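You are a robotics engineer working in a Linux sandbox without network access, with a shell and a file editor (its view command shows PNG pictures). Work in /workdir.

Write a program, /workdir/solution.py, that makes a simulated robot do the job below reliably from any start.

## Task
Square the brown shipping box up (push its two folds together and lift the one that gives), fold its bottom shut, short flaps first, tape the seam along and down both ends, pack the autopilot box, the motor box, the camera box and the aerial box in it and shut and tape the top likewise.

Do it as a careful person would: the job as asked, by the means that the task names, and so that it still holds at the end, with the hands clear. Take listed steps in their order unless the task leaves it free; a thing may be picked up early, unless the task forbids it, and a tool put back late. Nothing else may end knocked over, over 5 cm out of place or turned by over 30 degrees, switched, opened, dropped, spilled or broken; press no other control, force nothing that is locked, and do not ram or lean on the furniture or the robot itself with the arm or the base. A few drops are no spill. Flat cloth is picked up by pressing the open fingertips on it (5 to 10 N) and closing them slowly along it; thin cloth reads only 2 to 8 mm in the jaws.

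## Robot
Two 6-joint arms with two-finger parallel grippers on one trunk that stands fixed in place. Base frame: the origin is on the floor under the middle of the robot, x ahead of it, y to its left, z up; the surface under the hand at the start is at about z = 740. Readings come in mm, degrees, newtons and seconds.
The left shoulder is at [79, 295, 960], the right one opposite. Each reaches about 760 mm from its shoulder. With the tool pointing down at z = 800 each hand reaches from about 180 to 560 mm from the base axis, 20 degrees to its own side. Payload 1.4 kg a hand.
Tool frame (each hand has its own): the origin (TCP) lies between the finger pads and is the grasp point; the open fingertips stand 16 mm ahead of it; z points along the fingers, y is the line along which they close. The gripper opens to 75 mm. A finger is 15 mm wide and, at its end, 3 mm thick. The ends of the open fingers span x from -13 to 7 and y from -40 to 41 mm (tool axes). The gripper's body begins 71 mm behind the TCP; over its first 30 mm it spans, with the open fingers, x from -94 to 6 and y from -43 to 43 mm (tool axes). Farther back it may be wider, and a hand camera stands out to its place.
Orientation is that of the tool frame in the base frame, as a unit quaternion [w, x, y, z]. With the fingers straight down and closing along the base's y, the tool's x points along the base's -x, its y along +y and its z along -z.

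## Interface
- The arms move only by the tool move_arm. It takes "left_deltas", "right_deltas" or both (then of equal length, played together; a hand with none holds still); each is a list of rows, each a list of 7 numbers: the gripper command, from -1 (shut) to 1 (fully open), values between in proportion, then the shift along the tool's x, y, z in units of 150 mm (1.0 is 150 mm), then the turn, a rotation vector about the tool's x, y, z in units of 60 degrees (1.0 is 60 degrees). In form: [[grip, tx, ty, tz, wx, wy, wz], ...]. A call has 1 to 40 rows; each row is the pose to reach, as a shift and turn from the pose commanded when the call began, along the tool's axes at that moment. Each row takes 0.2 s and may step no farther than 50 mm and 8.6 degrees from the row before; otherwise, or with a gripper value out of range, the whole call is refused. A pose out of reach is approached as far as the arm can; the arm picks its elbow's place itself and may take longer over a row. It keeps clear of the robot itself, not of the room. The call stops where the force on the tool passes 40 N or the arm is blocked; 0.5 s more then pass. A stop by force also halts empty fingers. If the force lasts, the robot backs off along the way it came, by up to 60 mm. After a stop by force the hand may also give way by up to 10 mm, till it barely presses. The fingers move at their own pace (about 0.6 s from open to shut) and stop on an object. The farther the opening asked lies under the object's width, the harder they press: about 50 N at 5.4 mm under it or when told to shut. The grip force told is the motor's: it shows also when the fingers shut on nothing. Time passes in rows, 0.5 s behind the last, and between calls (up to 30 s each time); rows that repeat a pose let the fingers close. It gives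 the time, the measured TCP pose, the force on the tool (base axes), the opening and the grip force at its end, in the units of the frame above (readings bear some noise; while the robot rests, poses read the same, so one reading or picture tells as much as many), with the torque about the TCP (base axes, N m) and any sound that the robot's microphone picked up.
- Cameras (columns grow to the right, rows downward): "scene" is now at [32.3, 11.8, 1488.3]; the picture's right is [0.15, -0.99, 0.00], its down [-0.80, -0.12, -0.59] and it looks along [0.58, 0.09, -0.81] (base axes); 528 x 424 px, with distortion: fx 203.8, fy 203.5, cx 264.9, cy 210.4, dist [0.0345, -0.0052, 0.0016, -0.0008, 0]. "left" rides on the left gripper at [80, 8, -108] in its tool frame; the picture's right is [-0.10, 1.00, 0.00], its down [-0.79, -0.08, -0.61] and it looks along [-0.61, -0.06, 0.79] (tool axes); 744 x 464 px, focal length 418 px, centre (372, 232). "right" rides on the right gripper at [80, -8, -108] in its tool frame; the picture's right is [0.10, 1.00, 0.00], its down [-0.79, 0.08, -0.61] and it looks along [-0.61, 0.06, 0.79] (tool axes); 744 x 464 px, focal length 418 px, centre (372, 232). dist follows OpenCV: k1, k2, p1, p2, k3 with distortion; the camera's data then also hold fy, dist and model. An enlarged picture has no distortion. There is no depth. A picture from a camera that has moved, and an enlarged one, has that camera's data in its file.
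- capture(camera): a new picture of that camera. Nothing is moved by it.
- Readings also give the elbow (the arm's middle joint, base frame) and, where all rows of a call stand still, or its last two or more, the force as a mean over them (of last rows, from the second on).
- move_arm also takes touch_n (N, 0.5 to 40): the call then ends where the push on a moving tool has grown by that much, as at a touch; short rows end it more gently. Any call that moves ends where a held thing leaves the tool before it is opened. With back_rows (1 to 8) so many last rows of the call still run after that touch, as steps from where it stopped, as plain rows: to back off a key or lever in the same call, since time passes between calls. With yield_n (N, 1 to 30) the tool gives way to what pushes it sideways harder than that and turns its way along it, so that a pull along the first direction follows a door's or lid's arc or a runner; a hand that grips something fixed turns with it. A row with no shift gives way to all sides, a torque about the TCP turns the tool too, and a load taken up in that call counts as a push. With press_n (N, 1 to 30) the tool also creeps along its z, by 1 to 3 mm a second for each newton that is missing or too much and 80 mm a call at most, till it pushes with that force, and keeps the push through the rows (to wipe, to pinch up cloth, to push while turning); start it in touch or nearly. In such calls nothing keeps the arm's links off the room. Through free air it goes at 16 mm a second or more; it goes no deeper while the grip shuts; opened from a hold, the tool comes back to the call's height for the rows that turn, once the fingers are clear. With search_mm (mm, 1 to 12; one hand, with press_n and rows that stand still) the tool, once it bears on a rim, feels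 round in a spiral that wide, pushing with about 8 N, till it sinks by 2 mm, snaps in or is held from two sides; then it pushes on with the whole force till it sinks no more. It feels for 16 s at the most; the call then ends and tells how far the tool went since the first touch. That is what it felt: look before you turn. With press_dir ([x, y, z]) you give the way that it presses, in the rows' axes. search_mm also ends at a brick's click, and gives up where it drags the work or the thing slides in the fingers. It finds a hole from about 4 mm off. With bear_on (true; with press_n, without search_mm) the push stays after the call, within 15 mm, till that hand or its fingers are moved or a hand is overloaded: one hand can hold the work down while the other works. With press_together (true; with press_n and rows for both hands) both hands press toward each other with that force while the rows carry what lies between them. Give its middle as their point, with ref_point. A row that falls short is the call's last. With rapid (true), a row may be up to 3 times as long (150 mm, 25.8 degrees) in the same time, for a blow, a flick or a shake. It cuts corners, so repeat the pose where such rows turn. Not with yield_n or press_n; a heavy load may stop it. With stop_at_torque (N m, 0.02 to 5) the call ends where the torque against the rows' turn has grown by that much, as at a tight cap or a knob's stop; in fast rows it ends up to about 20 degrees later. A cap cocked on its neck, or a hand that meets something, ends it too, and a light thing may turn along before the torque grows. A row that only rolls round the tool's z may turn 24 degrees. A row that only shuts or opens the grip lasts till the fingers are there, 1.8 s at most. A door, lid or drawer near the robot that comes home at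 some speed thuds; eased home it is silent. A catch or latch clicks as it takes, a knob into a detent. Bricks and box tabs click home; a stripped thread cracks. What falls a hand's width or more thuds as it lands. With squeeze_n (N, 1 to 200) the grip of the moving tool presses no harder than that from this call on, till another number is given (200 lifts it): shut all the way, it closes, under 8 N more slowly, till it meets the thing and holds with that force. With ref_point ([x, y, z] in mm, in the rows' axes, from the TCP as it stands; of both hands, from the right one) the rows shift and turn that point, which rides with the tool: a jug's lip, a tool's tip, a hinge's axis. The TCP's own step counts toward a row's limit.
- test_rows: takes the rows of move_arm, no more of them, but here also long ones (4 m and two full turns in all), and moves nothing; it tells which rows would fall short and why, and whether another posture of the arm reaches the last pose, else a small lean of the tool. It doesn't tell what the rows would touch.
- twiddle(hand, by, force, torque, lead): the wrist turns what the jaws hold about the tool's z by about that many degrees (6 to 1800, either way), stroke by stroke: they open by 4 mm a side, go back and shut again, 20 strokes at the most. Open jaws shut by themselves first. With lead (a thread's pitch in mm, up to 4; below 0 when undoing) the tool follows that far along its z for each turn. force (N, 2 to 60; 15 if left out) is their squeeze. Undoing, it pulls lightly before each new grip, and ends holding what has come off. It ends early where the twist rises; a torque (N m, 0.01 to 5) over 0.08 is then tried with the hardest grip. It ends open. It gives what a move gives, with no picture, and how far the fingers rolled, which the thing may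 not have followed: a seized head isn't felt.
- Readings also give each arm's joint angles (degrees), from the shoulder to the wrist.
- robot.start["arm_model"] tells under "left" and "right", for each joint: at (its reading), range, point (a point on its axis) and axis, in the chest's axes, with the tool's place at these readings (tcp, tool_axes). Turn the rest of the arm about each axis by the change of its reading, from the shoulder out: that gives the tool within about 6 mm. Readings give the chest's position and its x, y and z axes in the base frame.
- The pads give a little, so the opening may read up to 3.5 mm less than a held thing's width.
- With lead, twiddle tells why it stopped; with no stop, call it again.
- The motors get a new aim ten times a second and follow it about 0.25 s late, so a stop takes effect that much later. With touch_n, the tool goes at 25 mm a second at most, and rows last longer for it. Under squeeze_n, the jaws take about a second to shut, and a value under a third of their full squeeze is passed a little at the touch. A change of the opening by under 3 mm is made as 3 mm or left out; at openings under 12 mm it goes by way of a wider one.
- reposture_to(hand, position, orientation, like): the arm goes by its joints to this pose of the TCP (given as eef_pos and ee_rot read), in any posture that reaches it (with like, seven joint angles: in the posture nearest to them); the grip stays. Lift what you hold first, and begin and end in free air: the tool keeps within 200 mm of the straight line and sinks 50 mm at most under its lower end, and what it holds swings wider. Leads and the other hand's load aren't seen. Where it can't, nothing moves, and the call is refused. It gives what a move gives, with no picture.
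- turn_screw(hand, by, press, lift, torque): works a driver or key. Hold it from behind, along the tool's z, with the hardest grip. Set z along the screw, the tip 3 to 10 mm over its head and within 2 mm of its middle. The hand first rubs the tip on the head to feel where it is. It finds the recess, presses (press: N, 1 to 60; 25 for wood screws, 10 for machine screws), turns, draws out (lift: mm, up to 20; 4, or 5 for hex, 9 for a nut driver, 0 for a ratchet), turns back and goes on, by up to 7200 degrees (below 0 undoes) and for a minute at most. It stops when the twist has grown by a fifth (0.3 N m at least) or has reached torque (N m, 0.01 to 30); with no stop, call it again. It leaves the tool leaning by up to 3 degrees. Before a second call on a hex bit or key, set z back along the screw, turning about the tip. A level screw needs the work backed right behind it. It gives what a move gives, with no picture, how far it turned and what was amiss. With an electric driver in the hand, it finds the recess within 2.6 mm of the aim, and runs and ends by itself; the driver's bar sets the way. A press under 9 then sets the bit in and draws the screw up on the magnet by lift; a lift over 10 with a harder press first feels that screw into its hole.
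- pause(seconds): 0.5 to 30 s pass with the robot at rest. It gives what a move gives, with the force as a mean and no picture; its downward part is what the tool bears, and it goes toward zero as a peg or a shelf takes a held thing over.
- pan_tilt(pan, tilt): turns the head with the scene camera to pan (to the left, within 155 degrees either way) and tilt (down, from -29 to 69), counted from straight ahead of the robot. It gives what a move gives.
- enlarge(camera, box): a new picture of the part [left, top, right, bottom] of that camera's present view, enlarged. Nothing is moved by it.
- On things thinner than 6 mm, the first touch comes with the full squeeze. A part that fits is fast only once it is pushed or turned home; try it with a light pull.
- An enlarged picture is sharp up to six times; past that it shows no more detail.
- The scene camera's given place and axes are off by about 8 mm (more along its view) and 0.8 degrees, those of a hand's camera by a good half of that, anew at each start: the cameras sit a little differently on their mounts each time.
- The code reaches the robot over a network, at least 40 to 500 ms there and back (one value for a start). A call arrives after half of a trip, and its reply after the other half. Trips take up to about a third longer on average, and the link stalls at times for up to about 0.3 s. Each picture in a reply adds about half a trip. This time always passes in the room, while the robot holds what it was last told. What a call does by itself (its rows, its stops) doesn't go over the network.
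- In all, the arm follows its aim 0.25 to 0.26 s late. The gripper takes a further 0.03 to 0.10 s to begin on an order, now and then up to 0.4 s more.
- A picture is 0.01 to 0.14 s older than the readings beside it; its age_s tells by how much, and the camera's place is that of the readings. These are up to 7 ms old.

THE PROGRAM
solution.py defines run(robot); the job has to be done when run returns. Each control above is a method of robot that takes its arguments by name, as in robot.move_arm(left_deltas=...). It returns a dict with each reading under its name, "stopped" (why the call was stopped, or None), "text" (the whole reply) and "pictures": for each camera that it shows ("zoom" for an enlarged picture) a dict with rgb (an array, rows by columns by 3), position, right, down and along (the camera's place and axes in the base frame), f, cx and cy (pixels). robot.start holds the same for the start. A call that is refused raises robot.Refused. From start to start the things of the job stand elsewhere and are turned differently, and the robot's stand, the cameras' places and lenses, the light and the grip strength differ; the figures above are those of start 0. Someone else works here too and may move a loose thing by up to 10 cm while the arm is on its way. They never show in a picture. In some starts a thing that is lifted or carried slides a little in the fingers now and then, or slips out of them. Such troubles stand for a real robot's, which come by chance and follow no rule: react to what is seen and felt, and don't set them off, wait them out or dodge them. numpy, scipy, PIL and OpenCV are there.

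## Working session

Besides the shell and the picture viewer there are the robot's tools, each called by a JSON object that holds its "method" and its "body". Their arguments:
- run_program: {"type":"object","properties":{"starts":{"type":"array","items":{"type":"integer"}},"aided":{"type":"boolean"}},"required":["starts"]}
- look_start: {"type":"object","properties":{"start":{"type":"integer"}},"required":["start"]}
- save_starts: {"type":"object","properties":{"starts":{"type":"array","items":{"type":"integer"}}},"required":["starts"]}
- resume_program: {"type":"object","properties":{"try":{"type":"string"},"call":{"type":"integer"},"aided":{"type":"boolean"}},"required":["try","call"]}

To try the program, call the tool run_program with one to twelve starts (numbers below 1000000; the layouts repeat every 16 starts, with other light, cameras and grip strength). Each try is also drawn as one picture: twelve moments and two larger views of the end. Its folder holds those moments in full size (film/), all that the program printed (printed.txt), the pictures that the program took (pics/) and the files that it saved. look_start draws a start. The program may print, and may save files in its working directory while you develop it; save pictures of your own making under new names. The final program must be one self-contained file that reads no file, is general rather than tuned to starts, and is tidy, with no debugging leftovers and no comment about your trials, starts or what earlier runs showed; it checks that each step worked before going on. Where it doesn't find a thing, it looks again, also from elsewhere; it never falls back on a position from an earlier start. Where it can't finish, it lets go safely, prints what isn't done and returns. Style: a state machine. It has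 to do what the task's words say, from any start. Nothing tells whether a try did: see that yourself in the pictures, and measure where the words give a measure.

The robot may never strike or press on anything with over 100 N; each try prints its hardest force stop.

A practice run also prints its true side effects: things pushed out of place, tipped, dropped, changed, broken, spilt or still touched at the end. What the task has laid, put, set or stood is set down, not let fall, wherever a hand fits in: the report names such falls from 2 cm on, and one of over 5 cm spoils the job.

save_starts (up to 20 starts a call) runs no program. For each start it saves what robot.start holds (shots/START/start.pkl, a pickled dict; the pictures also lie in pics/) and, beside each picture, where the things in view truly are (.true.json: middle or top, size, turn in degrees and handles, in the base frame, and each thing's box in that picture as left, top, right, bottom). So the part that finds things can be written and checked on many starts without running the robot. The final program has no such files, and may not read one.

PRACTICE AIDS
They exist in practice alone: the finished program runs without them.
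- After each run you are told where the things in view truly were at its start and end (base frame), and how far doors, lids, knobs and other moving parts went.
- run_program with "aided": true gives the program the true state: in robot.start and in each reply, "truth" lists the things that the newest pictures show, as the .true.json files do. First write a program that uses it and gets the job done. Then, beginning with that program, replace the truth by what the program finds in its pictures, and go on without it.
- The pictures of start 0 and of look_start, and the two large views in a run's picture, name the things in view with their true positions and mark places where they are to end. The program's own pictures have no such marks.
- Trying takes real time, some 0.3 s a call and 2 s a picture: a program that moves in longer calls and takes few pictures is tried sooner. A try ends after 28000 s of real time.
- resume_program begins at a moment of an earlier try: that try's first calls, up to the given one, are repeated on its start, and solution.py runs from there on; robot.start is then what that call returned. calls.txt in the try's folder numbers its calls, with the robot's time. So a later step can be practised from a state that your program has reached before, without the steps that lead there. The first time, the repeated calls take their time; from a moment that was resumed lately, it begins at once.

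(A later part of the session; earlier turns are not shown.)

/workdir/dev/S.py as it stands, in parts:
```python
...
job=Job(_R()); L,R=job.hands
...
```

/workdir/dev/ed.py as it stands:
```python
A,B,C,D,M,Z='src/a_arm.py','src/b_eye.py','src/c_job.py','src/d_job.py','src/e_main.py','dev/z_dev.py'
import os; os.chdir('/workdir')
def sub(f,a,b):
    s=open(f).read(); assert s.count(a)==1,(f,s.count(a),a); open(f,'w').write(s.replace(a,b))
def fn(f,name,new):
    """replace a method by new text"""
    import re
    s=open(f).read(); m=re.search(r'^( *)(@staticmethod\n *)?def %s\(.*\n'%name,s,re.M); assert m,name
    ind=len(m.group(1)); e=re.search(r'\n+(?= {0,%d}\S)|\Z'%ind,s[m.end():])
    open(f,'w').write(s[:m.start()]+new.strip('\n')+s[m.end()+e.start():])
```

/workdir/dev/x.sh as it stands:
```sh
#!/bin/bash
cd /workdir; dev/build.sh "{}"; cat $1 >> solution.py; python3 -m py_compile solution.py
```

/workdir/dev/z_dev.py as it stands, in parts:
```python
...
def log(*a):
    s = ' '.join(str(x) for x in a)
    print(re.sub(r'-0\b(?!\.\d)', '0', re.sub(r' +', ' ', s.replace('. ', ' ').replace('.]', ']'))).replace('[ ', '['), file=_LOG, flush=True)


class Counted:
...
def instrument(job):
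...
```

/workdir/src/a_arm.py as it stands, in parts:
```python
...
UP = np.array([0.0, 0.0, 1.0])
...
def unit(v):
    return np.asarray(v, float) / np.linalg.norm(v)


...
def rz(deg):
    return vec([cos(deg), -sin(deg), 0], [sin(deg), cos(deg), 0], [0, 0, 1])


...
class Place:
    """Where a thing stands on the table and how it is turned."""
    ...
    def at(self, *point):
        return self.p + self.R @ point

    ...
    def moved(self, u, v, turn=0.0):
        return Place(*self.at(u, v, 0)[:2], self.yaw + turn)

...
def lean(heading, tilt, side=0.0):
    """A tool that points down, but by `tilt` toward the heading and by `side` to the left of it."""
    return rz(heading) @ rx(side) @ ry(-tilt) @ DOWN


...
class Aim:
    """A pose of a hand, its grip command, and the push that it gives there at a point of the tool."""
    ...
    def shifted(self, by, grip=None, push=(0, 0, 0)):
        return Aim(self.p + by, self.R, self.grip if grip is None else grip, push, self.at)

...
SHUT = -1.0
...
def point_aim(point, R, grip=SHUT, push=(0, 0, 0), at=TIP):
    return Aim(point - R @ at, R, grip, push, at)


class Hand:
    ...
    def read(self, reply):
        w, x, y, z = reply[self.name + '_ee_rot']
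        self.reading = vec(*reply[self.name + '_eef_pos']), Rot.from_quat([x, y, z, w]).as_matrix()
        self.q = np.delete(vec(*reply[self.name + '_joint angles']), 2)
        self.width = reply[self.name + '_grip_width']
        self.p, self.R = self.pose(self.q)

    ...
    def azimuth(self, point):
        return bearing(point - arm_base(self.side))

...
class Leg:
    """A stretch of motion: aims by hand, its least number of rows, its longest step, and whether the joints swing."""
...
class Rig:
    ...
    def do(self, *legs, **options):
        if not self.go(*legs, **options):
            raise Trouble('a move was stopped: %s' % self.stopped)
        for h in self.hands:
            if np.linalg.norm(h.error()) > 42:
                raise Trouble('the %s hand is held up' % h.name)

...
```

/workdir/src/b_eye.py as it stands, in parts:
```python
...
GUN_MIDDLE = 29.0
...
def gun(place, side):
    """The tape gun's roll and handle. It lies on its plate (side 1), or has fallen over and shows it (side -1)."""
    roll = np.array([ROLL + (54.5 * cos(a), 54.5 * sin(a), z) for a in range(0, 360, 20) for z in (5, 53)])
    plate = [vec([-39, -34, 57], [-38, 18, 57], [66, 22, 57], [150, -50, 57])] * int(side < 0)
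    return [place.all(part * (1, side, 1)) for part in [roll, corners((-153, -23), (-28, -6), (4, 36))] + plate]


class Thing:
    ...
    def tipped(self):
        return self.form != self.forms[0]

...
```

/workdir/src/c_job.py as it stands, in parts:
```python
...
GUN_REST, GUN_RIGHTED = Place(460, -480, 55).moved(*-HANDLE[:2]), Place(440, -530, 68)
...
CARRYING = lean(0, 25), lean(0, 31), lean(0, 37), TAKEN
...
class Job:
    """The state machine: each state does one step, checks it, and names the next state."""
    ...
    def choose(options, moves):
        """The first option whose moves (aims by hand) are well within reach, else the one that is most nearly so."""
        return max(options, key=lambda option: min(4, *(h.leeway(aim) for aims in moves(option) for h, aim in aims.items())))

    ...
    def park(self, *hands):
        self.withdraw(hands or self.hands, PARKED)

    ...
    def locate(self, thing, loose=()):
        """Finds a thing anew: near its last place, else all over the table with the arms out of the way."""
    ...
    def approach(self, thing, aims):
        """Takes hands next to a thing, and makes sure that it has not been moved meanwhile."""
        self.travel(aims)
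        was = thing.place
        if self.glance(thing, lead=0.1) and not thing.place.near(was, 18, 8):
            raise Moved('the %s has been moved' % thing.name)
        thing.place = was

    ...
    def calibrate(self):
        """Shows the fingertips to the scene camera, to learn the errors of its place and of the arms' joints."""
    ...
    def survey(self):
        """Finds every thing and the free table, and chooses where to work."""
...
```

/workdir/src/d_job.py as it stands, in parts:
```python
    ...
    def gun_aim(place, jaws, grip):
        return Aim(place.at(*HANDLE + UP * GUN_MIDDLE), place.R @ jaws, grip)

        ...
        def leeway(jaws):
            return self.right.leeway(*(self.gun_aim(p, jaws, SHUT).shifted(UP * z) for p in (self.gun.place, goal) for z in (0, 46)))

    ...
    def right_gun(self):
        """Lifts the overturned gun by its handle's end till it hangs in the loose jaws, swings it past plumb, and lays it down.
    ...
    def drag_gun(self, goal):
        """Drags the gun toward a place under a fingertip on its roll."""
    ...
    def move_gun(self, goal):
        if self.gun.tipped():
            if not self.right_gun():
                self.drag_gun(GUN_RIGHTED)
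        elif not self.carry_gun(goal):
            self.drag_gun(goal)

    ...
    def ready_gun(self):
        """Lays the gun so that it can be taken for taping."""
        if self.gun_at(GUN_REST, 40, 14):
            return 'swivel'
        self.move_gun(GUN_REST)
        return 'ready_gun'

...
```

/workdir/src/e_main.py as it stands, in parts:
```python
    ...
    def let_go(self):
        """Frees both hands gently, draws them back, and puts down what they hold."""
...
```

```bash
cd /workdir; sed -n 290,345p src/d_job.py; cat src/e_main.py; for s in 4 15; do echo "=== $s"; grep -v "tip #\|calibrate\|cal \|withdraw\|grip_gun" runs/099_start$s/log.txt | tail -n 8 | sed "s/'//g; s/\.0\b//g" | cut -c1-170; done
```

```text
        h, rig = self.right, self.rig
        down = self.gun_aim(place, self.gun_jaws, SHUT)
        self.travel({h: down.shifted(UP * 40)})
        rig.settle(h, tries=1)
        rig.do(Leg({h: down}, step=8))
        h.bear()
        self.gun.place, self.held = place, None
        rig.do(Leg({h: down}, rows=2), Leg({h: Aim(grip=gap(60))}, rows=3), {h: down.back(70, gap(60))})
        self.stand_aside(h)

    def carry_gun(self, goal):
        """Carries the gun to a place. Tells whether it lay within the hand's grasp."""
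        def leeway(jaws):
            return self.right.leeway(*(self.gun_aim(p, jaws, SHUT).shifted(UP * z) for p in (self.gun.place, goal) for z in (0, 46)))

        jaws = max(CARRYING, key=lambda jaws: min(leeway(jaws), 8))
        if leeway(jaws) < -3:
            return False
        self.take_gun(jaws)
        self.leave_gun(goal)
        return True

    def right_gun(self):
        """Lifts the overturned gun by its handle's end till it hangs in the loose jaws, swings it past plumb, and lays it down.

        Tells whether it lay within the hand's grasp."""
        h, rig, place, side, length = self.right, self.rig, self.gun.place, self.gun.form[0], 272.0

        def raised(tilt, roll, up, grip=SHUT):
            return Aim(place.at(-120 + up / 4, -17 * side, 24 + up), lean(place.yaw, tilt) @ rz(roll), grip)

        def lowered(angle, tilt, up=0.0, grip=SHUT):
            turn = GUN_RIGHTED.R @ rx(-14 * sin(angle))
            end = turn @ (-length * cos(angle), 0, length * sin(angle) + 28 * cos(angle) + up)
            return Aim(GUN_RIGHTED.at(length - 120, 0, 0) + end, turn @ lean(0, tilt) @ rz(roll + 180), grip)

        tilt, roll = self.choose(product((0, 12, 24, 36), (0, 180)), lambda jaws: [{h: raised(*jaws, up)} for up in (0, 110)])
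        if h.leeway(raised(tilt, roll, 0), raised(tilt, roll, 110)) < 0:
            return False
        self.grip_gun(raised(tilt, roll, 0, gap(60)), GENTLE)
        hanging = lowered(76, -12, 38)
        try:
            h.bear(2.7)
            rig.do(Leg({h: raised(tilt, roll, 110)}, step=20))
            h.bear(5.5)
            rig.do(Leg({h: h.posed(np.r_[h.joints(hanging.p, hanging.R)[:5], np.clip(h.q[5], -90, 90)])}, step=20, swing=True),
                   Leg({h: hanging}, swing=True))
            snap('hang')
            rig.do(Leg({h: lowered(76, 22, 38)}, rows=8))
            snap('swung')
            h.bear(2.7)
            rig.do(*(Leg({h: lowered(angle, 22 * sin(angle))}, step=20) for angle in (72, 60, 45)))
            snap('half')
            rig.do(*(Leg({h: lowered(angle, 22 * sin(angle))}, step=20) for angle in (30, 18, 8)), Leg({h: lowered(0, 0)}, step=8))
            snap('laid')
        finally:

    # ------------------------------------------------------------ running

    def relax(self):
        """Has both hands stop pushing, and stay where they are."""
        for h in self.hands:
            h.aim, h.bias = Aim(h.p, h.R, h.aim.grip), np.zeros(6)
        self.rig.go(Leg({h: h.aim for h in self.hands}, rows=3))
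        for h in self.hands:
            self.rig.resync(h)

    def draw_back(self, h, *ways):
        """Shifts a hand by the first of these ways that it can go."""
        for way in ways:
            if h.leeway(h.aim.shifted(way / 2), h.aim.shifted(way)) > min(h.leeway(h.aim), 0.0):
                self.rig.go(Leg({h: h.aim.shifted(way)}, step=20))
                return

    def let_go(self):
        """Frees both hands gently, draws them back, and puts down what they hold."""
        self.pin = None
        self.relax()
        holder = self.held and (self.right if self.held is self.gun else self.left)
        if holder and holder.width < 12:
            holder.bear()
            holder = self.held = None
        for h in self.hands:
            if h is holder:
                out = -30 * self.box.place.R @ self.stretch.inward if self.stretch else UP * 30
                self.draw_back(h, out, UP * 20)
            elif h.point()[2] < TABLE + 290 and h.point()[0] > 190:
                if h.width > 1.0 and h.aim.grip == SHUT:
                    self.rig.go(Leg({h: Aim(grip=gap(h.width + 22))}, rows=3), squeeze_n=FIRM)
                back = -50 * h.aim.R[:, 2]
                self.draw_back(h, back + UP * 15, back, UP * 50, back / 2)
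        self.stretch = None
        if self.held is self.gun:
            self.stand_aside(self.left)
            self.leave_gun(self.gun.place)
        elif self.held:
            self.put(self.held, self.grasp, self.held.place)

    def run(self, state='calibrate'):
        visits, troubles, free = Counter(), 0, True
        while state and troubles < MOST_TROUBLES and visits[state, self.end] < MOST_VISITS:
            visits[state, self.end] += 1
            try:
                if not free:
                    self.let_go()
                    free = True
                state = getattr(self, state)()
            except (Trouble, self.rig.robot.Refused) as trouble:
                print('%s: %s' % (state, trouble))
                state = AFTER_TROUBLE.get(state, state) if free else state
                free, troubles = False, troubles + 1
        if state:
            self.give_up(state)

    def give_up(self, state):
        steps = [step for step, (end, states) in enumerate(STEPS.values()) if state in states and end in (None, self.end)]
        print('not done: ' + ', '.join(list(STEPS)[min(steps, default=0):]))
        try:
            self.let_go()
            self.park()
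        except (Trouble, self.rig.robot.Refused) as trouble:
            print('the hands are not clear: %s' % trouble)


MOST_TROUBLES, MOST_VISITS = 20, 16
AFTER_TROUBLE = {'square': 'check_square', 'overbend': 'check_square', 'stand': 'check_stand', 'long_flaps': 'swivel',
                 'hold': 'swivel', 'tape': 'ready_gun', 'tape_seam': 'ready_gun', 'tape_end': 'ready_gun',
                 'turn_over': 'check_over'}
SHUTTING = 'short_flaps', 'spread', 'ready_gun', 'swivel', 'long_flaps'
TAPING = 'hold', 'tape', 'tape_seam', 'tape_end', 'check_tape'
STEPS = {'square the box up': (None, ()), 'shut its bottom': ('bottom', ('stand', 'check_stand') + SHUTTING),
         'tape its bottom': ('bottom', TAPING), 'pack the small boxes': (None, ('turn', 'turn_over', 'check_over', 'spread', 'pack')),
         'shut its top': ('top', SHUTTING), 'tape its top': ('top', TAPING),
         'put the tape gun back': (None, ('stow_gun', 'finish'))}


def run(robot):
    Job(robot).run()
=== 4
 .drag_gun:1759 #134 t267 R[445 -489 839] e[-4 3 1] r1 F[-5 2 1] w0 
 see #135 tape NO [0.63, 0.66] (473 -521 142) [-1] err(-6 -2 1) 
 .drag_gun:1760 #138 t274 R[448 -489 836] e[2 4 -2] r1 F[-1 1 0] w0 
== ready_gun #138 t274
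 see #140 tape ok [0.81] (472 -520 142) [-1] err(-7 -1 1) 
 .drag_gun:1759 #141 t282 R[451 -490 839] e[3 1 1] r0 F[-6 3 0] w0 
 see #142 tape NO [0.63, 0.63] (472 -520 142) [-1] err(-7 -1 1) 
 .drag_gun:1760 #145 t288 R[446 -490 836] e[0 3 -2] r1 F[-1 0 -1] w0 
=== 15
 see #101 tape ok [0.85] (435 -541 69) err(0 -10 2) 
 see #103 tape NO [0.85] (435 -541 69) err(0 -10 2) 
 .take_gun:1684 #109 t210 R[441 -583 799] e[4 0 4] r0 F[3 -4 -5] w22 
 .leave_gun:1689 #110 t211 R[469 -475 797] e[5 0 2] r1 F[4 -4 -4] w22 
 .leave_gun:1691 #112 t214 R[467 -473 761] e[3 1 7] r1 F[0 0 -2] w22 
 .leave_gun:1694 #113 t216 R[443 -498 817] e[-4 1 -1] r1 F[0 2 -2] w60 
== ready_gun #114 t219
 see #116 tape ok [0.88] (479 -436 53) 
```

```bash
cd /workdir; cat src/c_job.py
```

```text
# ---------------------------------------------------------------- the job

HEAD = -12, 57
WORKSPACE = corners((200, 760), (-760, 480), (TABLE,))
PARKED = {LEFT: vec(-62, -10, 110, 70, 90, 0), RIGHT: vec(-85, -10, 110, 70, 90, 0)}
ASIDE = {LEFT: vec(-25, -8, 104, 66, 90, 0), RIGHT: vec(-25, -8, 104, 66, 90, 0)}
# Where the fingertips are shown to the scene camera (x, y, z), and how (heading, tilt, roll).
SHOWN = ((420, 110, 970, -90, 40, -90), (420, 200, 830, -90, 40, -90), (330, 400, 900, -30, 60, -90),
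         (510, 110, 830, -60, 60, -90), (330, 110, 900, -60, 75, -90), (420, 300, 970, -30, 90, 0),
         (330, 110, 970, -90, 60, 0), (510, 110, 900, -90, 60, 0))
PLATE = Block(Place(0, 0, 0), [corners((0, 172), (-400, 400), (TABLE, 857))])
STANDING = Place(418, -25, -90)
SURE, LIKELY = 0.7, 0.58
GENTLE, FIRM, PINNING = 16, 200, 7.0
GUN_REST, GUN_RIGHTED = Place(460, -480, 55).moved(*-HANDLE[:2]), Place(440, -530, 68)
# The jaws in the axes of the gun: as it is taken for taping, as it then hangs in them, and as it can be carried.
TAKEN, HUNG = lean(0, 12) @ rz(180), lean(0, 17) @ rz(180)
CARRYING = lean(0, 25), lean(0, 31), lean(0, 37), TAKEN
# The roller's push, how far the upright gun gives way to it, and the length of tape that one rip unwinds.
ROLLING, GIVE, RIP = 8.5, 10.0, 18.6
RIM = {'bottom': WALL + FLAP, 'top': WALL + CARD}
# Where each small box goes (along and across the big one), how the tool tilts and leans, and where along it it is held.
PACKING = {'autopilot': (-47, 40, -3, 17, 33), 'motor': (-11, -40, 6, -15, 16),
           'camera': (64, -44, 22, -17, -20), 'aerial': (58, 46, 19, 15, -20)}


def crease(angle):
    """The moment (N mm) that holds a short flap at an angle."""
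    return np.interp(angle, [0, 22, 60, 95, 160], [50, 140, 210, 220, 240])


class Stretch:
    """A way of the roller over a face of the box, counted from the middle of its top, and the gun's pitch along it."""

    def __init__(self, start, ahead, inward, length, pitches, force=ROLLING, beside=(-8, 8, -16, 16, -24, 24)):
        self.start, self.ahead, self.inward = vec(*start), vec(*ahead), vec(*inward)
        self.length, self.pitches, self.force, self.beside = length, pitches, force, beside

    def spot(self, along, off=0.0):
        pitch = np.interp(along, (self.length / 2, self.length), self.pitches)
        return self.start + along * self.ahead - off * self.inward, pitch


BRINK = Stretch((85, -55, 12), (-1, 0, 0), -UP, 10, (85, 85))
FAR_WALL = Stretch((125.5, 0, -46), UP, (-1, 0, 0), 38, (85, 85), beside=(8, 16, -8, 24, -16, 32, -24, 40))
SEAM = Stretch((103, 0, 12), (-1, -0.05, 0), -UP, 215, (85, 30))
NEAR_WALL = Stretch((-116, -12, -13), -UP, (1, 0, 0), 33, (32, 36), force=7.0)


class Grasp:
    """How the jaws sit on a small box, in that box's axes."""

    def __init__(self, item, turn, tilt, side=0.0, along=0.0):
        self.R = lean(turn, tilt, side)
        self.width, self.skew = item.form[1], 24 * abs(sin(side))
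        self.point = rz(turn) @ (along, 0, max(item.form[2] - 10.0, 22.0))
        self.wide, self.way_out = gap(self.width + 32), UP * 50

    def aim(self, place, grip):
        return Aim(place.at(*self.point), place.R @ self.R, grip)

    def above(self, place, grip):
        return self.aim(place, grip).shifted(place.R @ self.way_out)

    def toppling(self, item, side):
        """The grasp as a standing box leans to one side and is about to fall flat, in the axes that it will have then."""
        grasp, (length, width, height) = copy(self), item.form
        axes, roll = rz(90 * (height > length)), rx(52 * side)
        grasp.R, grasp.wide, grasp.way_out = axes @ roll @ self.R, gap(width + 16), axes @ (0, -45 * side, 25)
        grasp.point = axes @ (roll @ (self.point + (0, side * width / 2, 0)) + (0, side * height / 2, 5))
        return grasp

    def holds(self, hand):
        return self.width - 10 < hand.width < self.width + self.skew + 5

    def bulk(self, item):
        radius = min(item.form) / 2
        spots = corners(*((radius - size / 2, size / 2 - radius) for size in item.form)) + UP * item.form[2] / 2
        return np.c_[(spots - self.point) @ self.R, np.full(len(spots), radius + 3)]


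class Job:
    """The state machine: each state does one step, checks it, and names the next state."""

    def __init__(self, robot):
        self.rig = Rig(robot)
        self.left, self.right = self.hands = self.rig.hands
        self.eye = Eye(robot, self.hands)
        self.box = Thing('shipping box', 'brown', tube, (2.0, FLAP))
        self.gun = Thing('tape gun', 'orange', gun, (1,), (-1,))
        self.loose = [small_box(name) for name in ITEMS]
        self.end, self.stretch, self.whole = 'bottom', None, False
        self.roller = self.pin = None
        self.force = self.drift = self.steer = self.yielded = self.rolled = self.ripped_at = self.rips = 0
        self.decoys = self.ground = self.station = self.packing = self.taping = self.gun_home = None
        self.held = self.grasp = self.gun_jaws = None

    # ------------------------------------------------------------ moving about and looking

    def blocks(self, *but):
        things = [t for t in [self.box, self.gun] + self.loose if t.place and t not in but and t is not self.held]
        return [thing.block() for thing in things]

    def travel(self, aims, *but):
        self.rig.travel(aims, self.blocks(*but))

    @staticmethod
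    def choose(options, moves):
        """The first option whose moves (aims by hand) are well within reach, else the one that is most nearly so."""
        return max(options, key=lambda option: min(4, *(h.leeway(aim) for aims in moves(option) for h, aim in aims.items())))

    def withdraw(self, hands, postures):
        self.travel({h: h.posed(postures[h.side]) for h in hands})
        for h in hands:
            self.rig.resync(h)

    def stand_aside(self, *hands):
        self.withdraw(hands or self.hands, ASIDE)

    def park(self, *hands):
        self.withdraw(hands or self.hands, PARKED)

    def look_for(self, thing, points, margin):
        """A picture in which the tape gun and other things whose colours would mislead are blanked out."""
        view = self.eye.look(points, margin)
        if self.gun.place and self.gun is not thing and self.gun is not self.held:
            view.hide(self.gun.solids(), 10)
        if self.decoys and thing in (self.box, self.gun):
            view.hide(self.decoys, 3)
        return view

    def glance(self, thing, loose=(), lead=-1.0, least=SURE):
        """Looks for a thing round its last place, and notes a place that suits it well, and better by `lead`."""
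        last = thing.place
        view = self.look_for(thing, np.concatenate(thing.solids()), 115)
        fit = view.find(thing, [last] + self.seeds(thing, view) if thing.doubt else [last], loose)
        if not thing.doubt and (fit[0] < 0.8 or not fit[1].near(last, 20, 12)):
            other = view.find(thing, self.seeds(thing, view), loose)
            fit = other if other[0] > fit[0] + 0.06 else fit
        found = fit[0] >= max(least, view.agreement(view.votes(thing, last), thing.solids()) + lead)
        if found:
            self.note(thing, *fit[1:])
        return found

    @staticmethod
    def seeds(thing, view):
        """Places from which to fit a thing: on each patch of its colour, turned every way."""
        middle = np.concatenate(thing.solids(Place(0, 0, 0))).mean(axis=0)
        spots = view.blobs(thing.colour, middle[2], 8000 if thing.colour == 'brown' else 150)[:3]
        return [Place(*spot[:2], yaw).moved(*-middle[:2]) for spot in spots for yaw in range(0, max(thing.period, 180), 45)]

    @staticmethod
    def note(thing, place, form):
        last = thing.place or place
        if thing.shape is tube and form[1] == FLAP:
            if abs(wrap(place.yaw - last.yaw)) > 90:
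                place, form = place.moved(0, 0, 180), (180 - form[0], FLAP)
            if form[0] > 135:
                place, form = place.moved(WIDTH * cos(form[0]), 0), (180 - form[0], FLAP)
        thing.form, thing.misses = form, thing.misses * place.near(last, 15, 360)
        thing.place = Place(place.x, place.y, last.yaw + wrap(place.yaw - last.yaw, thing.period))

    def search(self, thing, view, loose=()):
        """Looks for a thing in a picture of the whole table, and then closely."""
        seeds = self.seeds(thing, view)
        for least, seed in product((SURE, LIKELY), seeds[::max(thing.period, 180) // 45]):
            near = [s for s in seeds if s.near(seed, 250 if thing is self.box else 120, 360)]
            self.note(thing, *view.find(thing, near, loose)[1:])
            if self.glance(thing, loose, least=least):
                return True
        return False

    def locate(self, thing, loose=()):
        """Finds a thing anew: near its last place, else all over the table with the arms out of the way."""
        if not (thing.place and self.glance(thing, loose)):
            self.park()
            if not self.search(thing, self.look_for(thing, WORKSPACE, 0), loose):
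                raise Trouble('the %s is not to be seen' % thing.name)
        thing.doubt = ()
        return thing.place

    def find_box(self, loose=()):
        self.stand_aside()
        return self.locate(self.box, loose)

    def recognise(self, *outlines):
        """Gives the shipping box that of these outlines (shape, form) which suits it best, and finds its place."""
        self.stand_aside()
        view, fits = self.look_for(self.box, np.concatenate(self.box.solids()), 150), []
        for shape, form in outlines:
            box = Thing(self.box.name, 'brown', shape, form)
            box.place = self.box.place
            seeds = [seed for seed in self.seeds(box, view) if abs(wrap(seed.yaw - box.place.yaw)) < 50]
            fits.append((view.find(box, seeds + [box.place]), box))
        log('   outlines', [round(f[0][0], 2) for f in fits])
        fit, self.box = max(fits, key=lambda pair: pair[0][0] - (abs(wrap(pair[0][1].yaw - pair[1].place.yaw, 180)) > 45) / 5)
        self.note(self.box, *fit[1:])
        self.locate(self.box, (8, 0) if self.box.shape is tube else ())

    def approach(self, thing, aims):
        """Takes hands next to a thing, and makes sure that it has not been moved meanwhile."""
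        self.travel(aims)
        was = thing.place
        if self.glance(thing, lead=0.1) and not thing.place.near(was, 18, 8):
            raise Moved('the %s has been moved' % thing.name)
        thing.place = was

    def sight(self, item):
        """Where a small box lies, going by the camera of the left hand over it as well."""
        agreement, place, _ = self.eye.from_hand(self.left).find(item, [item.place])
        item.misses, item.doubt = item.misses + 1, item.forms
        if agreement < 0.6 or not place.near(item.place, 24, 360):
            raise Moved('the %s box is no longer where it was' % item.name)
        return item.place.toward(place, 0.6 * place.near(item.place, 24, 14))

    def sight_held(self, item, grasp):
        """How far the small box in the left hand is off its aim, as the scene camera sees it."""
        aim = self.left.aim
        solid = aim.p + (item.solids(Place(0, 0, 0))[0] - UP * TABLE - grasp.point) @ grasp.R @ aim.R.T
        middle = Place(*solid.mean(axis=0)[:2], 0)
        held = Thing(item.name, item.colour, lambda place: [solid + place.p - middle.p])
        agreement, place, _ = self.look_for(item, solid, 70).find(held, [middle])
        log('   held', round(agreement, 2), place.p - middle.p, DEV['truth'].get(item.name + ' box', {}).get('centre', 0) - solid.mean(axis=0))
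        return (place.p - middle.p) * (agreement > 0.6 and place.near(middle, 35, 360))

    def on_table(self, place, length, width):
        """The share of a rectangle that lies on bare table, or on things that will have gone."""
        spots = corners(np.linspace(-length / 2, length / 2, 9), np.linspace(-width / 2, width / 2, 9), (0,))
        cells = np.int32((place.all(spots)[:, :2] + (0, 1000)) / 5)
        return self.ground[tuple(np.clip(cells, 0, np.array(self.ground.shape) - 1).T)].mean()

    # ------------------------------------------------------------ getting ready

    def calibrate(self):
        """Shows the fingertips to the scene camera, to learn the errors of its place and of the arms' joints."""
        self.eye.turn(*HEAD)
        sightings = []
        unknown = [Block(Place(0, 0, 0), [corners((x, 900), (-900, 900), (TABLE, TABLE + z))]) for x, z in ((150, 62), (575, 230))]
        for x, y, z, heading, tilt, roll in SHOWN:
            self.rig.travel({h: point_aim(vec(x, y * h.side - 40, z), lean(heading * h.side, tilt) @ rz(roll * h.side))
                             for h in self.hands}, unknown)
            for h in self.hands:
                view = self.eye.look(h.point(), 130)
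                pixel = view.fingertip(h)
                if pixel is not None:
                    sightings.append((view, h, h.q, pixel))
        self.eye.calibrate(sightings)
        return 'survey'

    def survey(self):
        """Finds every thing and the free table, and chooses where to work."""
        self.park()
        self.locate(self.gun)
        view = self.look_for(self.box, WORKSPACE, 0)
        for thing in [self.box] + self.loose:
            if not self.search(thing, view):
                self.locate(thing)
        self.tell_ends()
        self.gun_home = self.gun.place
        cells = grid(range(0, 1000, 5), range(-1000, 1000, 5), TABLE)
        ground = view.sample(view.any('beige'), cells) > 0.5
        things = cv2.dilate(view.cover([s for t in [self.box] + self.loose for s in t.solids()]), np.ones((9, 9), np.uint8))
        self.ground = cv2.medianBlur((ground | (view.sample(things, cells) > 0.5)).astype(np.uint8), 5)
        self.decoys = view.patches(view.any('brown', 'orange') & ~view.hidden & (things == 0))
        x = max((458, 468, 448), key=lambda x: round(self.on_table(Place(x, -125, -90), 400, 284), 2))
        self.station = Place(x, -50, -90)
        self.taping = {'bottom': Place(min(x, 460), -50, -34), 'top': Place(min(x, 460), -115, -36)}
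        self.packing = max(Place(390, 15, -90), Place(398, 22, -90), key=lambda place: self.on_table(place, 227, 157))
        return 'clear'

    def tell_ends(self):
        """The slots between the flat box's upper flaps lie nearer to its left fold, which tells its ends apart."""
        view = self.eye.look(self.box.solids()[0], 20)

        def darkness(place):
            light = view.sample(view.light, place.all(grid(range(15, 66), np.r_[-112:-65, 65:112], 7)))
            return np.mean(np.median(light, axis=0) - light.min(axis=0))

        self.box.place = max(self.box.place, self.box.place.moved(WIDTH, 0, 180), key=darkness)

    # ------------------------------------------------------------ carrying the small boxes

    def lane(self):
        """The room that the shipping box and the hands round it will need."""
< truncated lines 287-304 >
...in sorted(options, key=lambda o: abs(o[1]) / 5 + abs(o[2])):
            if self.fits(Grasp(item, *option), place, blocks):
                yield Grasp(item, *option)

    def packing_grasp(self, item, place, blocks):
        _, _, tilt, _, along = PACKING[item.name]
        grasps = [Grasp(item, turn, tilt, 0, along) for turn in range(0, 360, item.period)]
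        return next((g for g in grasps if self.fits(g, place, blocks + [self.packing_block()])), None)

    def spots(self, item, keep_off, others):
        """Free places for a small box, with room for the fingers; first those from which it can be packed at once."""
        def awkwardness(place):
            inland = roomy and self.on_table(place, item.form[0] + 110, item.form[1] + 110)
            return place.x + abs(place.y - 265) / 2 + (place.yaw + 90) / 6 - 250 * inland

        roomy, second = self.on_table(Place(470, 370, 0), 220, 100) > 0.95, []
        blocks, margins = [t.block() for t in others], [Block(t.place, [t.footprint(t.place, 33)]) for t in others]
        places = [Place(x, y, yaw) for x in range(280, 680, 10) for y in range(140, 420, 15) for yaw in (-90, 0)]
        for place in sorted(places, key=awkwardness):
            bare, wide = item.footprint(place, 0), item.footprint(place, 33)
            if (all(block.distance(bare).min() > 20 for block in keep_off) and all(m.distance(bare).min() > 0 for m in margins)
                    and all(block.distance(wide).min() > 0 for block in blocks)
                    and self.on_table(place, item.form[0] + 36, item.form[1] + 36) == 1):
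                if self.packing_grasp(item, place, blocks):
                    yield place
                else:
                    second.append(place)
        yield from (place for place in second[::5] if next(self.grasps(item, place, blocks + [self.packing_block()]), None))

    def make_room(self, item):
        """Shifts another small box if that leaves one a place to be packed from. Tells whether it did."""
        flat, keep_off, others = small_box(item.name), [self.box.block()], [t for t in self.loose if t is not item]
        free, best = (next(self.spots(flat, keep_off, things), None) for things in (others, []))
        if not best or free and self.packing_grasp(flat, free, self.blocks(item)):
            return False
        room = Block(best, [flat.footprint(best, 33)])
        return any(self.shift(t, keep_off + [room]) for t in others if room.distance(t.footprint(self.locate(t), 20)).min() == 0)

    def shift(self, item, keep_off):
        """Carries a small box to a free place and lays it flat there. Tells whether there was a way."""
        flat, blocks, places = small_box(item.name), self.blocks(item), []
        spots = self.spots(flat, keep_off, [t for t in self.loose if t is not item])
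        grasps = list(islice(self.grasps(item, item.place, blocks), 3 * item.misses, 3 * item.misses + 6))
        ways = [(g, g.toppling(item, side)) for g in grasps for side in (1, -1)] if item.tipped() else list(zip(grasps, grasps))
        for count in (6, 400):
            places += [spot.moved(0, 0, turn) for spot in islice(spots, count) for turn in range(0, 360, flat.period)]
            for (grasp, laying), place in product(ways, places):
                if self.fits(laying, place, blocks):
                    self.pick(item, grasp)
                    self.put(item, laying, place)
                    item.doubt, item.form = item.forms * item.tipped(), flat.form
                    return True
        return False

    def fetch(self, item):
        """Drags a small box under a fingertip to where it can be grasped. Tells whether there was a way."""
        h, rig, blocks, top = self.left, self.rig, self.blocks(item), item.form[2]

        def tip(place, share, z, press=0.0, pull=0.0):
            point = place.at(0, 0, top + z) + way * share - 6 * unit(way)
            return point_aim(point, lean(h.azimuth(point), tilt) @ rz(roll), SHUT, pull * unit(way) - UP * press)

        for length, turn in product((70, 110), (0, 25, -25, 50, -50, 90, -90, 135, -135, 180)):
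            way = rz(h.azimuth(item.place.p) + turn) @ (-length, 0, 0)
            path = [Place(*(item.place.p + way * share)[:2], item.place.yaw) for share in (0.25, 0.5, 0.75, 1)]
            outlines = np.concatenate([item.solids(place)[0] for place in path])
            if (all(block.distance(outlines).min() > 6 for block in blocks) and self.on_table(path[-1], 110, 110) > 0.9
                    and next(self.grasps(item, path[-1], blocks), None)):
                for tilt, roll in product((10, 25, 40, 50, 58), (0, -90)):
                    aims = [tip(item.place, share, z) for share in (0, 1) for z in (0, 40)]
                    if h.leeway(*aims) > 4 and all(np.all(h.room(aim, blocks) > 8) for aim in aims):
                        self.travel({h: aims[1]})
                        rig.settle(h, tries=1)
                        place = self.sight(item)
                        rig.do({h: tip(place, 0, 14)}, Leg({h: tip(place, 0, -4, 1.5)}, step=5))
                        level = h.point()[2] - TABLE - top
                        rig.do({h: tip(place, 0, level, 4)}, Leg({h: tip(place, 1, level, 4, 1.5)}, step=12),
                               Leg({h: tip(place, 1, level)}, rows=2), {h: tip(place, 1, 40)})
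                        item.place, item.misses = path[-1], 0
                        return True
        return False

    def pick(self, item, grasp):
        h, rig = self.left, self.rig
        self.travel({h: grasp.above(item.place, grasp.wide)})
        rig.settle(h, tries=1)
        down = grasp.aim(self.sight(item), grasp.wide)
        rig.do({h: down.shifted(UP * 36)}, Leg({h: down}, step=12))
        rig.settle(h, tries=2)
        if h.error()[2] < 9:
            rig.do(Leg({h: Aim(grip=SHUT)}, rows=6), squeeze_n=GENTLE)
        if not grasp.holds(h):
            item.doubt = tuple(form for form in item.forms if -5 < h.width - form[1] < 3) or item.forms
            rig.do(Leg({h: Aim(grip=1.0)}, rows=3), {h: down.shifted(UP * 50, 1.0)}, squeeze_n=FIRM)
            raise Trouble('the %s box was missed' % item.name)
        self.held, self.grasp, item.misses = item, grasp, 0
        h.bear(1.2, bulk=grasp.bulk(item))
        rig.do(Leg({h: down.shifted(UP * 50, SHUT)}, step=20))

    def put(self, item, grasp, place):
        h, rig = self.left, self.rig
        down, wide = grasp.aim(place, SHUT), min(gap(grasp.width + 24), grasp.wide)
        self.travel({h: grasp.above(place, SHUT)})
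        rig.do(Leg({h: down.shifted(UP * 10)}, step=16), Leg({h: down.shifted(-UP * 2)}, step=6))
        h.bear()
        item.place, self.held = place, None
        rig.do(Leg({h: Aim(grip=wide)}, rows=3), Leg({h: grasp.above(place, wide)}, step=15), squeeze_n=FIRM)

    def clear(self):
        """Takes the small boxes that are in the way to the left of the table."""
        lane = self.lane()
        self.park(self.left)
        for item in self.loose:
            self.locate(item)
        in_way = [item for item in self.loose
                  if min(block.distance(item.solids()[0]).min() for block in lane) < 12
                  or not (self.packing_grasp(item, item.place, []) or next(self.grasps(item, item.place, [self.packing_block()]), None))]
        if not in_way:
            return 'drag'
        in_way.sort(key=lambda item: -item.place.y)
        if not (any(self.shift(item, lane) for item in in_way) or any(self.fetch(item) for item in in_way)):
            raise Trouble('the %s box cannot be moved out of the way' % in_way[0].name)
        return 'clear'

    # ------------------------------------------------------------ squaring the box up

    def drag(self):
        """Slides the flat box to the station under the fingertips, stroke by stroke."""
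        place = self.find_box()
        if place.near(self.station, 11, 3):
            return 'square'
        start, goal = place.moved(75, 0), self.station.moved(75, 0)
        end = start.toward(goal, min(1.0, 48 / max(abs(wrap(goal.yaw - start.yaw)), 1)))
        holds = self.drag_holds(start, end)
        if not holds:
            end = Place(*start.toward(goal, 0.7).p[:2], start.yaw)
            holds = self.drag_holds(start, end, alone=True)
        if not holds:
            raise Trouble('the flat box is out of reach')

        def tips(share, height, press=0.0, pull=0.0):
            aims = {}
            for h, (spot, tilt) in holds.items():
                tip, way = start.toward(end, share).at(*spot, height), end.at(*spot, 0) - start.at(*spot, 0)
                push = pull * way / max(np.linalg.norm(way), 12) - UP * press
                aims[h] = point_aim(tip, lean(h.azimuth(tip), tilt), SHUT, push)
            return aims

        self.approach(self.box, tips(0, 45))
        self.rig.do(tips(0, 22), Leg(tips(0, 7), step=5), Leg(tips(0, 7, 5), rows=3),
                    *(Leg(tips(share, 7, 5, 3), step=16) for share in (0.15, 0.4, 0.7, 1)), Leg(tips(1, 7, 5, 3), rows=2),
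                    Leg(tips(1, 7, 5), rows=1), Leg(tips(1, 10), rows=2), tips(1, 50))
        self.box.place = end.moved(-75, 0)
        return 'drag'

    def drag_holds(self, start, end, alone=False):
        """Where on the flat box, and how tilted, the fingers are to press."""
        def holds(h, spots):
            for spot in spots:
                tips = [place.at(*spot, z) for place in (start, end) for z in (7, 50)]
                tilts = [t for t in (5, 15, 25, 35, 43) if h.leeway(*(point_aim(p, lean(h.azimuth(p), t)) for p in tips)) > 4]
                if tilts:
                    yield spot, tilts[0], vec(tips[0][1], tips[2][1])

        if alone:
            options = [{h: hold[:2]} for h in self.hands for hold in holds(h, [(0, 0), (40, 0), (-40, 0)])]
            return min(options, key=lambda o: sum(tilt + abs(spot[0]) for spot, tilt in o.values()), default=None)
        spots = list(product((-140, -80, 0, 80, 140), (-90, 0, 90)))
        pairs = [(a, b) for a, b in product(holds(self.left, spots), holds(self.right, spots)) if min(a[2] - b[2]) > 150]
        best = min(pairs, key=lambda p: p[0][1] + p[1][1] + np.linalg.norm(np.add(p[0][0], p[1][0])) / 4, default=None)
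        return best and {self.left: best[0][:2], self.right: best[1][:2]}

    def raising(self, place, shear, force, across_box=0.0):
        """The right fingertip's aim as it pushes the lying box's right wall up to an angle."""
        along, across = vec(cos(shear), 0, sin(shear)), vec(-sin(shear), 0, cos(shear))
        if shear <= 90:
            tip, push = WIDTH * along + (4, 0, -np.interp(shear, [10, 90], [4, 18])), vec(-force, 0, 0)
        else:
            tip, push = 130 * along - 4 * across, force * across
        R = place.R @ ry(np.interp(shear, [30, 100], [-3, 10])) @ rz(90) @ DOWN
        return point_aim(place.at(*tip + (113, across_box, 0)), R, SHUT, place.R @ push)

    def square(self):
        """Pushes the flat box's two folds together and lifts the right one, till its walls stand."""
        left, right, rig = self.left, self.right, self.rig
        place = self.box.place.moved(0, -4)
        tool = {left: place.R @ ry(-33) @ rz(90) @ DOWN, right: place.R @ ry(-3) @ rz(90) @ DOWN}
        level = {left: 0.0, right: 0.0}

        def tip(h, u, z, push=(0, 0, 0)):
            return point_aim(place.at(u, 0, z + level[h]), tool[h], SHUT, place.R @ push)

        def squeeze(force, z):
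            return Leg({left: tip(left, -113, 0, (0.7 * force, 0, -6 - 0.3 * force)),
                        right: tip(right, 263, z, (-force, 0, 0))}, step=12)

        def arc(shear, force):
            return Leg({left: tip(left, -113, 0, (0.7 * force, 0, -min(6, 2 + force) - 0.3 * force)),
                        right: self.raising(place, shear, force)}, step=15)

        self.approach(self.box, {left: tip(left, -127, 40), right: tip(right, 284, 40)})
        rig.do({left: tip(left, -127, 14), right: tip(right, 284, 14)})
        rig.settle(left, right)
        rig.do(Leg({left: tip(left, -127, -3, (0, 0, -6)), right: tip(right, 284, -3, (0, 0, -5))}, step=4))
        level.update({h: np.clip(h.point()[2] - TABLE, -10, 10) for h in self.hands})
        place = place.moved(place.local(left.point())[0] + 113, 0)
        rig.do({right: tip(right, 296, 6)}, Leg({right: tip(right, 263, 4, (-2, 0, 0))}, step=8), squeeze(4, 3), squeeze(8, 2))
        flat = np.linalg.norm(left.point() - right.point())
        rig.do(squeeze(12, 16))
        for lift in (24, 28):
            rig.do(squeeze(26, lift), Leg(squeeze(26, lift + 3).aims, rows=2))
            rig.do(arc(14, 16), arc(22, 12), arc(35, 8))
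            log('   span', flat - np.linalg.norm(left.point() - right.point()))
            if np.linalg.norm(left.point() - right.point()) < flat - 10:
                rig.do(arc(55, 5), arc(75, 3), arc(90, 2), arc(98, 2))
                rig.wait(3)
                rig.do(arc(75, 0), arc(55, 0), arc(35, 0))
                break
            rig.do(arc(20, 8), squeeze(8, 5))
        rig.do(Leg({h: h.aim.shifted(0) for h in self.hands}, rows=2),
               {left: tip(left, -140, 60), right: right.aim.shifted(place.R @ (30, 0, 20))})
        self.box.place, self.box.form = place.moved(0, 4), (45.0, FLAP)
        return 'check_square'

    def check_square(self):
        self.recognise(*((tube, (shear, FLAP)) for shear in (2.0, 25.0, 45.0, 70.0, 90.0)))
        shear = self.box.form[0]
        if shear < 14:
            self.box.form = (2.0, FLAP)
            return 'drag'
        return 'overbend' if shear < 84 else 'stand'

    def overbend(self):
        """Pins the box by a flap and bends its walls far over, so that they spring back to square."""
        left, right, rig = self.left, self.right, self.rig
        place, shear = self.box.place, self.box.form[0]
        tool = lean(place.yaw + 75, 47) @ rz(78)

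        def pin(v, z, force=0.0):
            return {left: point_aim(place.at(5, v, z), tool, SHUT, -UP * force)}

        def push(angle, force, step):
            return Leg({right: self.raising(place, angle, force, -25)}, step=step)

        self.approach(self.box, {**pin(-140, 50), right: push(shear, 0, 0).aims[right].shifted(place.R @ (28, 0, 0))})
        rig.do(pin(-105, 18))
        rig.settle(left, right)
        rig.do(Leg(pin(-105, -4, 2), step=5))
        level = left.point()[2] - TABLE
        rig.do(pin(-105, level, 9))
        for _ in range(2 if shear < 70 else 1):
            rig.do(*(push(angle, 2, 15) for angle in np.linspace(shear, 130, 5)), push(140, 6, 10))
            rig.wait(4)
            snap()
            rig.do(*(push(angle, 0, 22) for angle in (120, 100, 75)))
            shear = 80
        rig.do(Leg(pin(-105, level + 3), rows=2), pin(-115, 24),
               {**pin(-150, 50), right: right.aim.shifted(place.R @ (25, 0, 15))})
        self.box.form = (88.0, FLAP)
        return 'check_square'
```

```bash
cd /workdir; cp -r src bak/src_0645; cat dev/S.py; sed -n 262,290p src/d_job.py; grep -n "HANDLE\b\|GUN_MIDDLE\|ROLL\b" src/b_eye.py; grep -n "def gun" -A16 src/b_eye.py
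```

```text
import glob,pickle,json
exec(''.join(open(f).read() for f in sorted(glob.glob('/workdir/src/*.py'))))
np.set_printoptions(precision=0,suppress=True,linewidth=200)
class _R:
    start=pickle.load(open('/workdir/shots/3/start.pkl','rb'))
job=Job(_R()); L,R=job.hands
def lw(h,a): return '%s%s%.0f'%(h.name[0],h.joints(a.p,a.R),h.leeway(a))
    # ------------------------------------------------------------ the tape gun

    @staticmethod
    def gun_aim(place, jaws, grip):
        return Aim(place.at(*HANDLE + UP * GUN_MIDDLE), place.R @ jaws, grip)

    def grip_gun(self, down, squeeze):
        h, rig = self.right, self.rig
        self.approach(self.gun, {h: down.back(60)})
        self.gun.doubt = self.gun.forms
        rig.settle(h)
        rig.do(Leg({h: down}, step=18))
        rig.settle(h, tries=2)
        if h.error()[2] < 9:
            rig.do(Leg({h: Aim(grip=SHUT)}, rows=4 if squeeze == FIRM else 7), squeeze_n=squeeze)
        if not 16 < h.width < 28:
            rig.do(Leg({h: Aim(grip=gap(60))}, rows=3), {h: down.back(60)})
            raise Trouble('the tape gun was missed')

    def take_gun(self, jaws):
        h, down = self.right, self.gun_aim(self.gun.place, jaws, gap(60))
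        self.grip_gun(down, FIRM)
        parts = vec([*ROLL, 50], [*ROLLER, 20], [105, -30, 0, 30], [-140, -17, 0, 20], [-95, -17, 0, 20])
        h.bear(5.5, vec(55, 17, 0) @ jaws, np.c_[(parts[:, :3] - HANDLE) @ jaws, parts[:, 3]])
        self.held, self.gun_jaws = self.gun, jaws
        self.rig.do(Leg({h: down.shifted(UP * 40, SHUT)}, rows=3))

    def leave_gun(self, place):
        h, rig = self.right, self.rig
8:ROLL, HANDLE, ROLLER = vec(37, 8, 0), vec(-45, -17, 0), vec(142, -51, 0)
9:GUN_MIDDLE = 29.0
36:    roll = np.array([ROLL + (54.5 * cos(a), 54.5 * sin(a), z) for a in range(0, 360, 20) for z in (5, 53)])
34:def gun(place, side):
35-    """The tape gun's roll and handle. It lies on its plate (side 1), or has fallen over and shows it (side -1)."""
36-    roll = np.array([ROLL + (54.5 * cos(a), 54.5 * sin(a), z) for a in range(0, 360, 20) for z in (5, 53)])
37-    plate = [vec([-39, -34, 57], [-38, 18, 57], [66, 22, 57], [150, -50, 57])] * int(side < 0)
38-    return [place.all(part * (1, side, 1)) for part in [roll, corners((-153, -23), (-28, -6), (4, 36))] + plate]
39-
40-
41-class Thing:
42-    """A thing on the table, whose outline is shape(place, *form).
43-
44-    Its misses count the tries to take it from where it lies. Its doubt holds the forms that it may have since it was touched."""
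45-
46-    def __init__(self, name, colour, shape, form=(), *other_forms):
47-        self.name, self.colour, self.shape, self.form, self.forms = name, colour, shape, form, (form,) + other_forms
48-        self.place, self.misses, self.doubt = None, 0, ()
49-
50-    @property
```

```bash
cd /workdir; cat > dev/gmap.py <<'E'
exec(open('/workdir/dev/S.py').read())
h=R
def flip_ok(place):
    def raised(tilt, roll, up): return Aim(place.at(-120+up/4, 17, 24+up), lean(place.yaw, tilt) @ rz(roll), SHUT)
    return max(h.leeway(raised(t,r,0),raised(t,r,110)) for t in (0,12,24,36) for r in (0,180))
def carry_ok(place):
    return max(h.leeway(*(job.gun_aim(p,j,SHUT).shifted(UP*z) for p in (place,GUN_REST) for z in (0,46))) for j in CARRYING)
for rx_,ry_ in ((451,-492),(420,-460),(400,-450),(380,-440),(400,-420)):
    print(rx_,ry_)
    for f,side in ((flip_ok,-1),(carry_ok,1)):
        print('  ',' '.join('%3.0f'%min(f(Place(rx_,ry_,yaw).moved(-37,-8*side)),9) for yaw in range(-180,180,15)))
print('  ',' '.join('%3d'%y for y in range(-180,180,15)))
E
time python3 dev/gmap.py
```

```text
451 -492
   -20 -16 -11  -2   7   9   9   9   9   9   9   9   9   9   9   9   9   6  -5  -8 -14 -18 -21 -21
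   -12  -8  -6   6   9   9   9   9   9   9   9   9   9   9   9   9   9   2  -5 -11 -14 -16 -17 -15
420 -460
   -12  -9  -5   1   8   9   9   9   9   9   9   6  -7  -5   9   9   9   9   7   1  -5 -10 -12 -13
    -8  -8   5   9   9   9   9   9   9   9   9   9   9   9   9   9   9   9   3  -6  -7  -8  -8  -8
400 -450
    -7  -5   0   5   9   9   9   9   9   9   9 -10 -15 -15  -7   9   9   9   9   5  -2  -5  -8  -8
    -9   4   9   9   9   9   9   9   9   9   9   5   5   9   9   9   9   9   8   2  -7  -8  -8  -9
380 -440
    -5  -0   4   9   9   9   9   9   9   9  -3 -15 -15 -15 -15   3   9   9   9   9   3  -1  -5  -5
     4   8   9   9   9   9   9   9   9   9  -1 -15 -15   3   9   9   9   9   9   7   3   1  -2   1
400 -420
    -6  -5   1   6   9   9   9   9   9   9   9 -10 -15 -15  -7   9   9   9   9   9   3  -5  -5  -6
    -0   4   9   9   9   9   9   9   9   9   9   5   5   9   9   9   9   9   9   6   2  -8  -9  -9
   -180 -165 -150 -135 -120 -105 -90 -75 -60 -45 -30 -15   0  15  30  45  60  75  90 105 120 135 150 165
real	0m1.150s
user	0m1.239s
sys	0m0.052s
```

```bash
cd /workdir; python3 - <<'E'
exec(open('/workdir/dev/ed.py').read())
fn(D,'drag_gun','''    def drag_gun(self, goal):
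        """Drags the gun toward a place under a fingertip on its roll: at the middle to shift it, at the front to turn it."""
        h, place = self.right, self.gun.place
        u = max((4, 72), key=lambda u: np.linalg.norm(goal.at(u, 0, 0) - place.at(u, 0, 0)) - u / 4)
        way = goal.at(u, 0, 0) - place.at(u, 0, 0)
        way = way * min(1.0, 130 / np.linalg.norm(way))

        def tip(tilt, share, z, press=0.0):
            point = place.at(u, 0, 2 * GUN_MIDDLE + z) + way * share
            return {h: point_aim(point, lean(h.azimuth(point), tilt), SHUT, press * (0.55 * unit(way) - UP))}

        tip = partial(tip, self.choose(range(10, 65, 6), lambda tilt: [tip(tilt, s, z) for s in (0, 1) for z in (0, 40)]))
        self.approach(self.gun, tip(0, 40))
        self.rig.do(tip(0, 16), Leg(tip(0, -6, 2), step=3), Leg(tip(1, -6, 9), step=10), Leg(tip(1, -6), rows=2), tip(1, 40))
''')
E
grep -n "def drag_gun" -B2 -A18 src/d_job.py | head -30
cat > dev/x100.py <<'E'
def run(robot):
    job = Job(Counted(robot)); instrument(job); h, rig = job.right, job.rig
    globals()['snap'] = lambda *a, **k: None
    job.calibrate(); job.survey()
    goals = {480: (1, [Place(650, -570, 60)] * 3), 433: (1, [Place(480, -520, 150)] * 4), 406: (0, [Place(480, -540, 160)] * 5), 523: (0, [Place(670, -620, 60)] * 3)}
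    flip, goals = goals[min(goals, key=lambda x: abs(x - job.box.place.x))]
    for k in range(16):
        try:
            if goals:
                job.park(h); job.locate(job.gun)
                if flip and not job.gun.tipped():
                    if not job.right_gun(): job.move_gun(GUN_REST)
                else:
                    job.drag_gun(goals.pop(0))
            elif job.ready_gun() == 'swivel': break
        except Trouble as e:
            log('!!', e); job.let_go()
E
dev/x.sh dev/x100.py
```

```text
349-        return True
350-
351:    def drag_gun(self, goal):
352-        """Drags the gun toward a place under a fingertip on its roll: at the middle to shift it, at the front to turn it."""
353-        h, place = self.right, self.gun.place
354-        u = max((4, 72), key=lambda u: np.linalg.norm(goal.at(u, 0, 0) - place.at(u, 0, 0)) - u / 4)
355-        way = goal.at(u, 0, 0) - place.at(u, 0, 0)
356-        way = way * min(1.0, 130 / np.linalg.norm(way))
357-
358-        def tip(tilt, share, z, press=0.0):
359-            point = place.at(u, 0, 2 * GUN_MIDDLE + z) + way * share
360-            return {h: point_aim(point, lean(h.azimuth(point), tilt), SHUT, press * (0.55 * unit(way) - UP))}
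361-
362-        tip = partial(tip, self.choose(range(10, 65, 6), lambda tilt: [tip(tilt, s, z) for s in (0, 1) for z in (0, 40)]))
363-        self.approach(self.gun, tip(0, 40))
364-        self.rig.do(tip(0, 16), Leg(tip(0, -6, 2), step=3), Leg(tip(1, -6, 9), step=10), Leg(tip(1, -6), rows=2), tip(1, 40))
365-
366-    def move_gun(self, goal):
367-        if self.gun.tipped():
368-            if not self.right_gun():
369-                self.drag_gun(GUN_RIGHTED)
```

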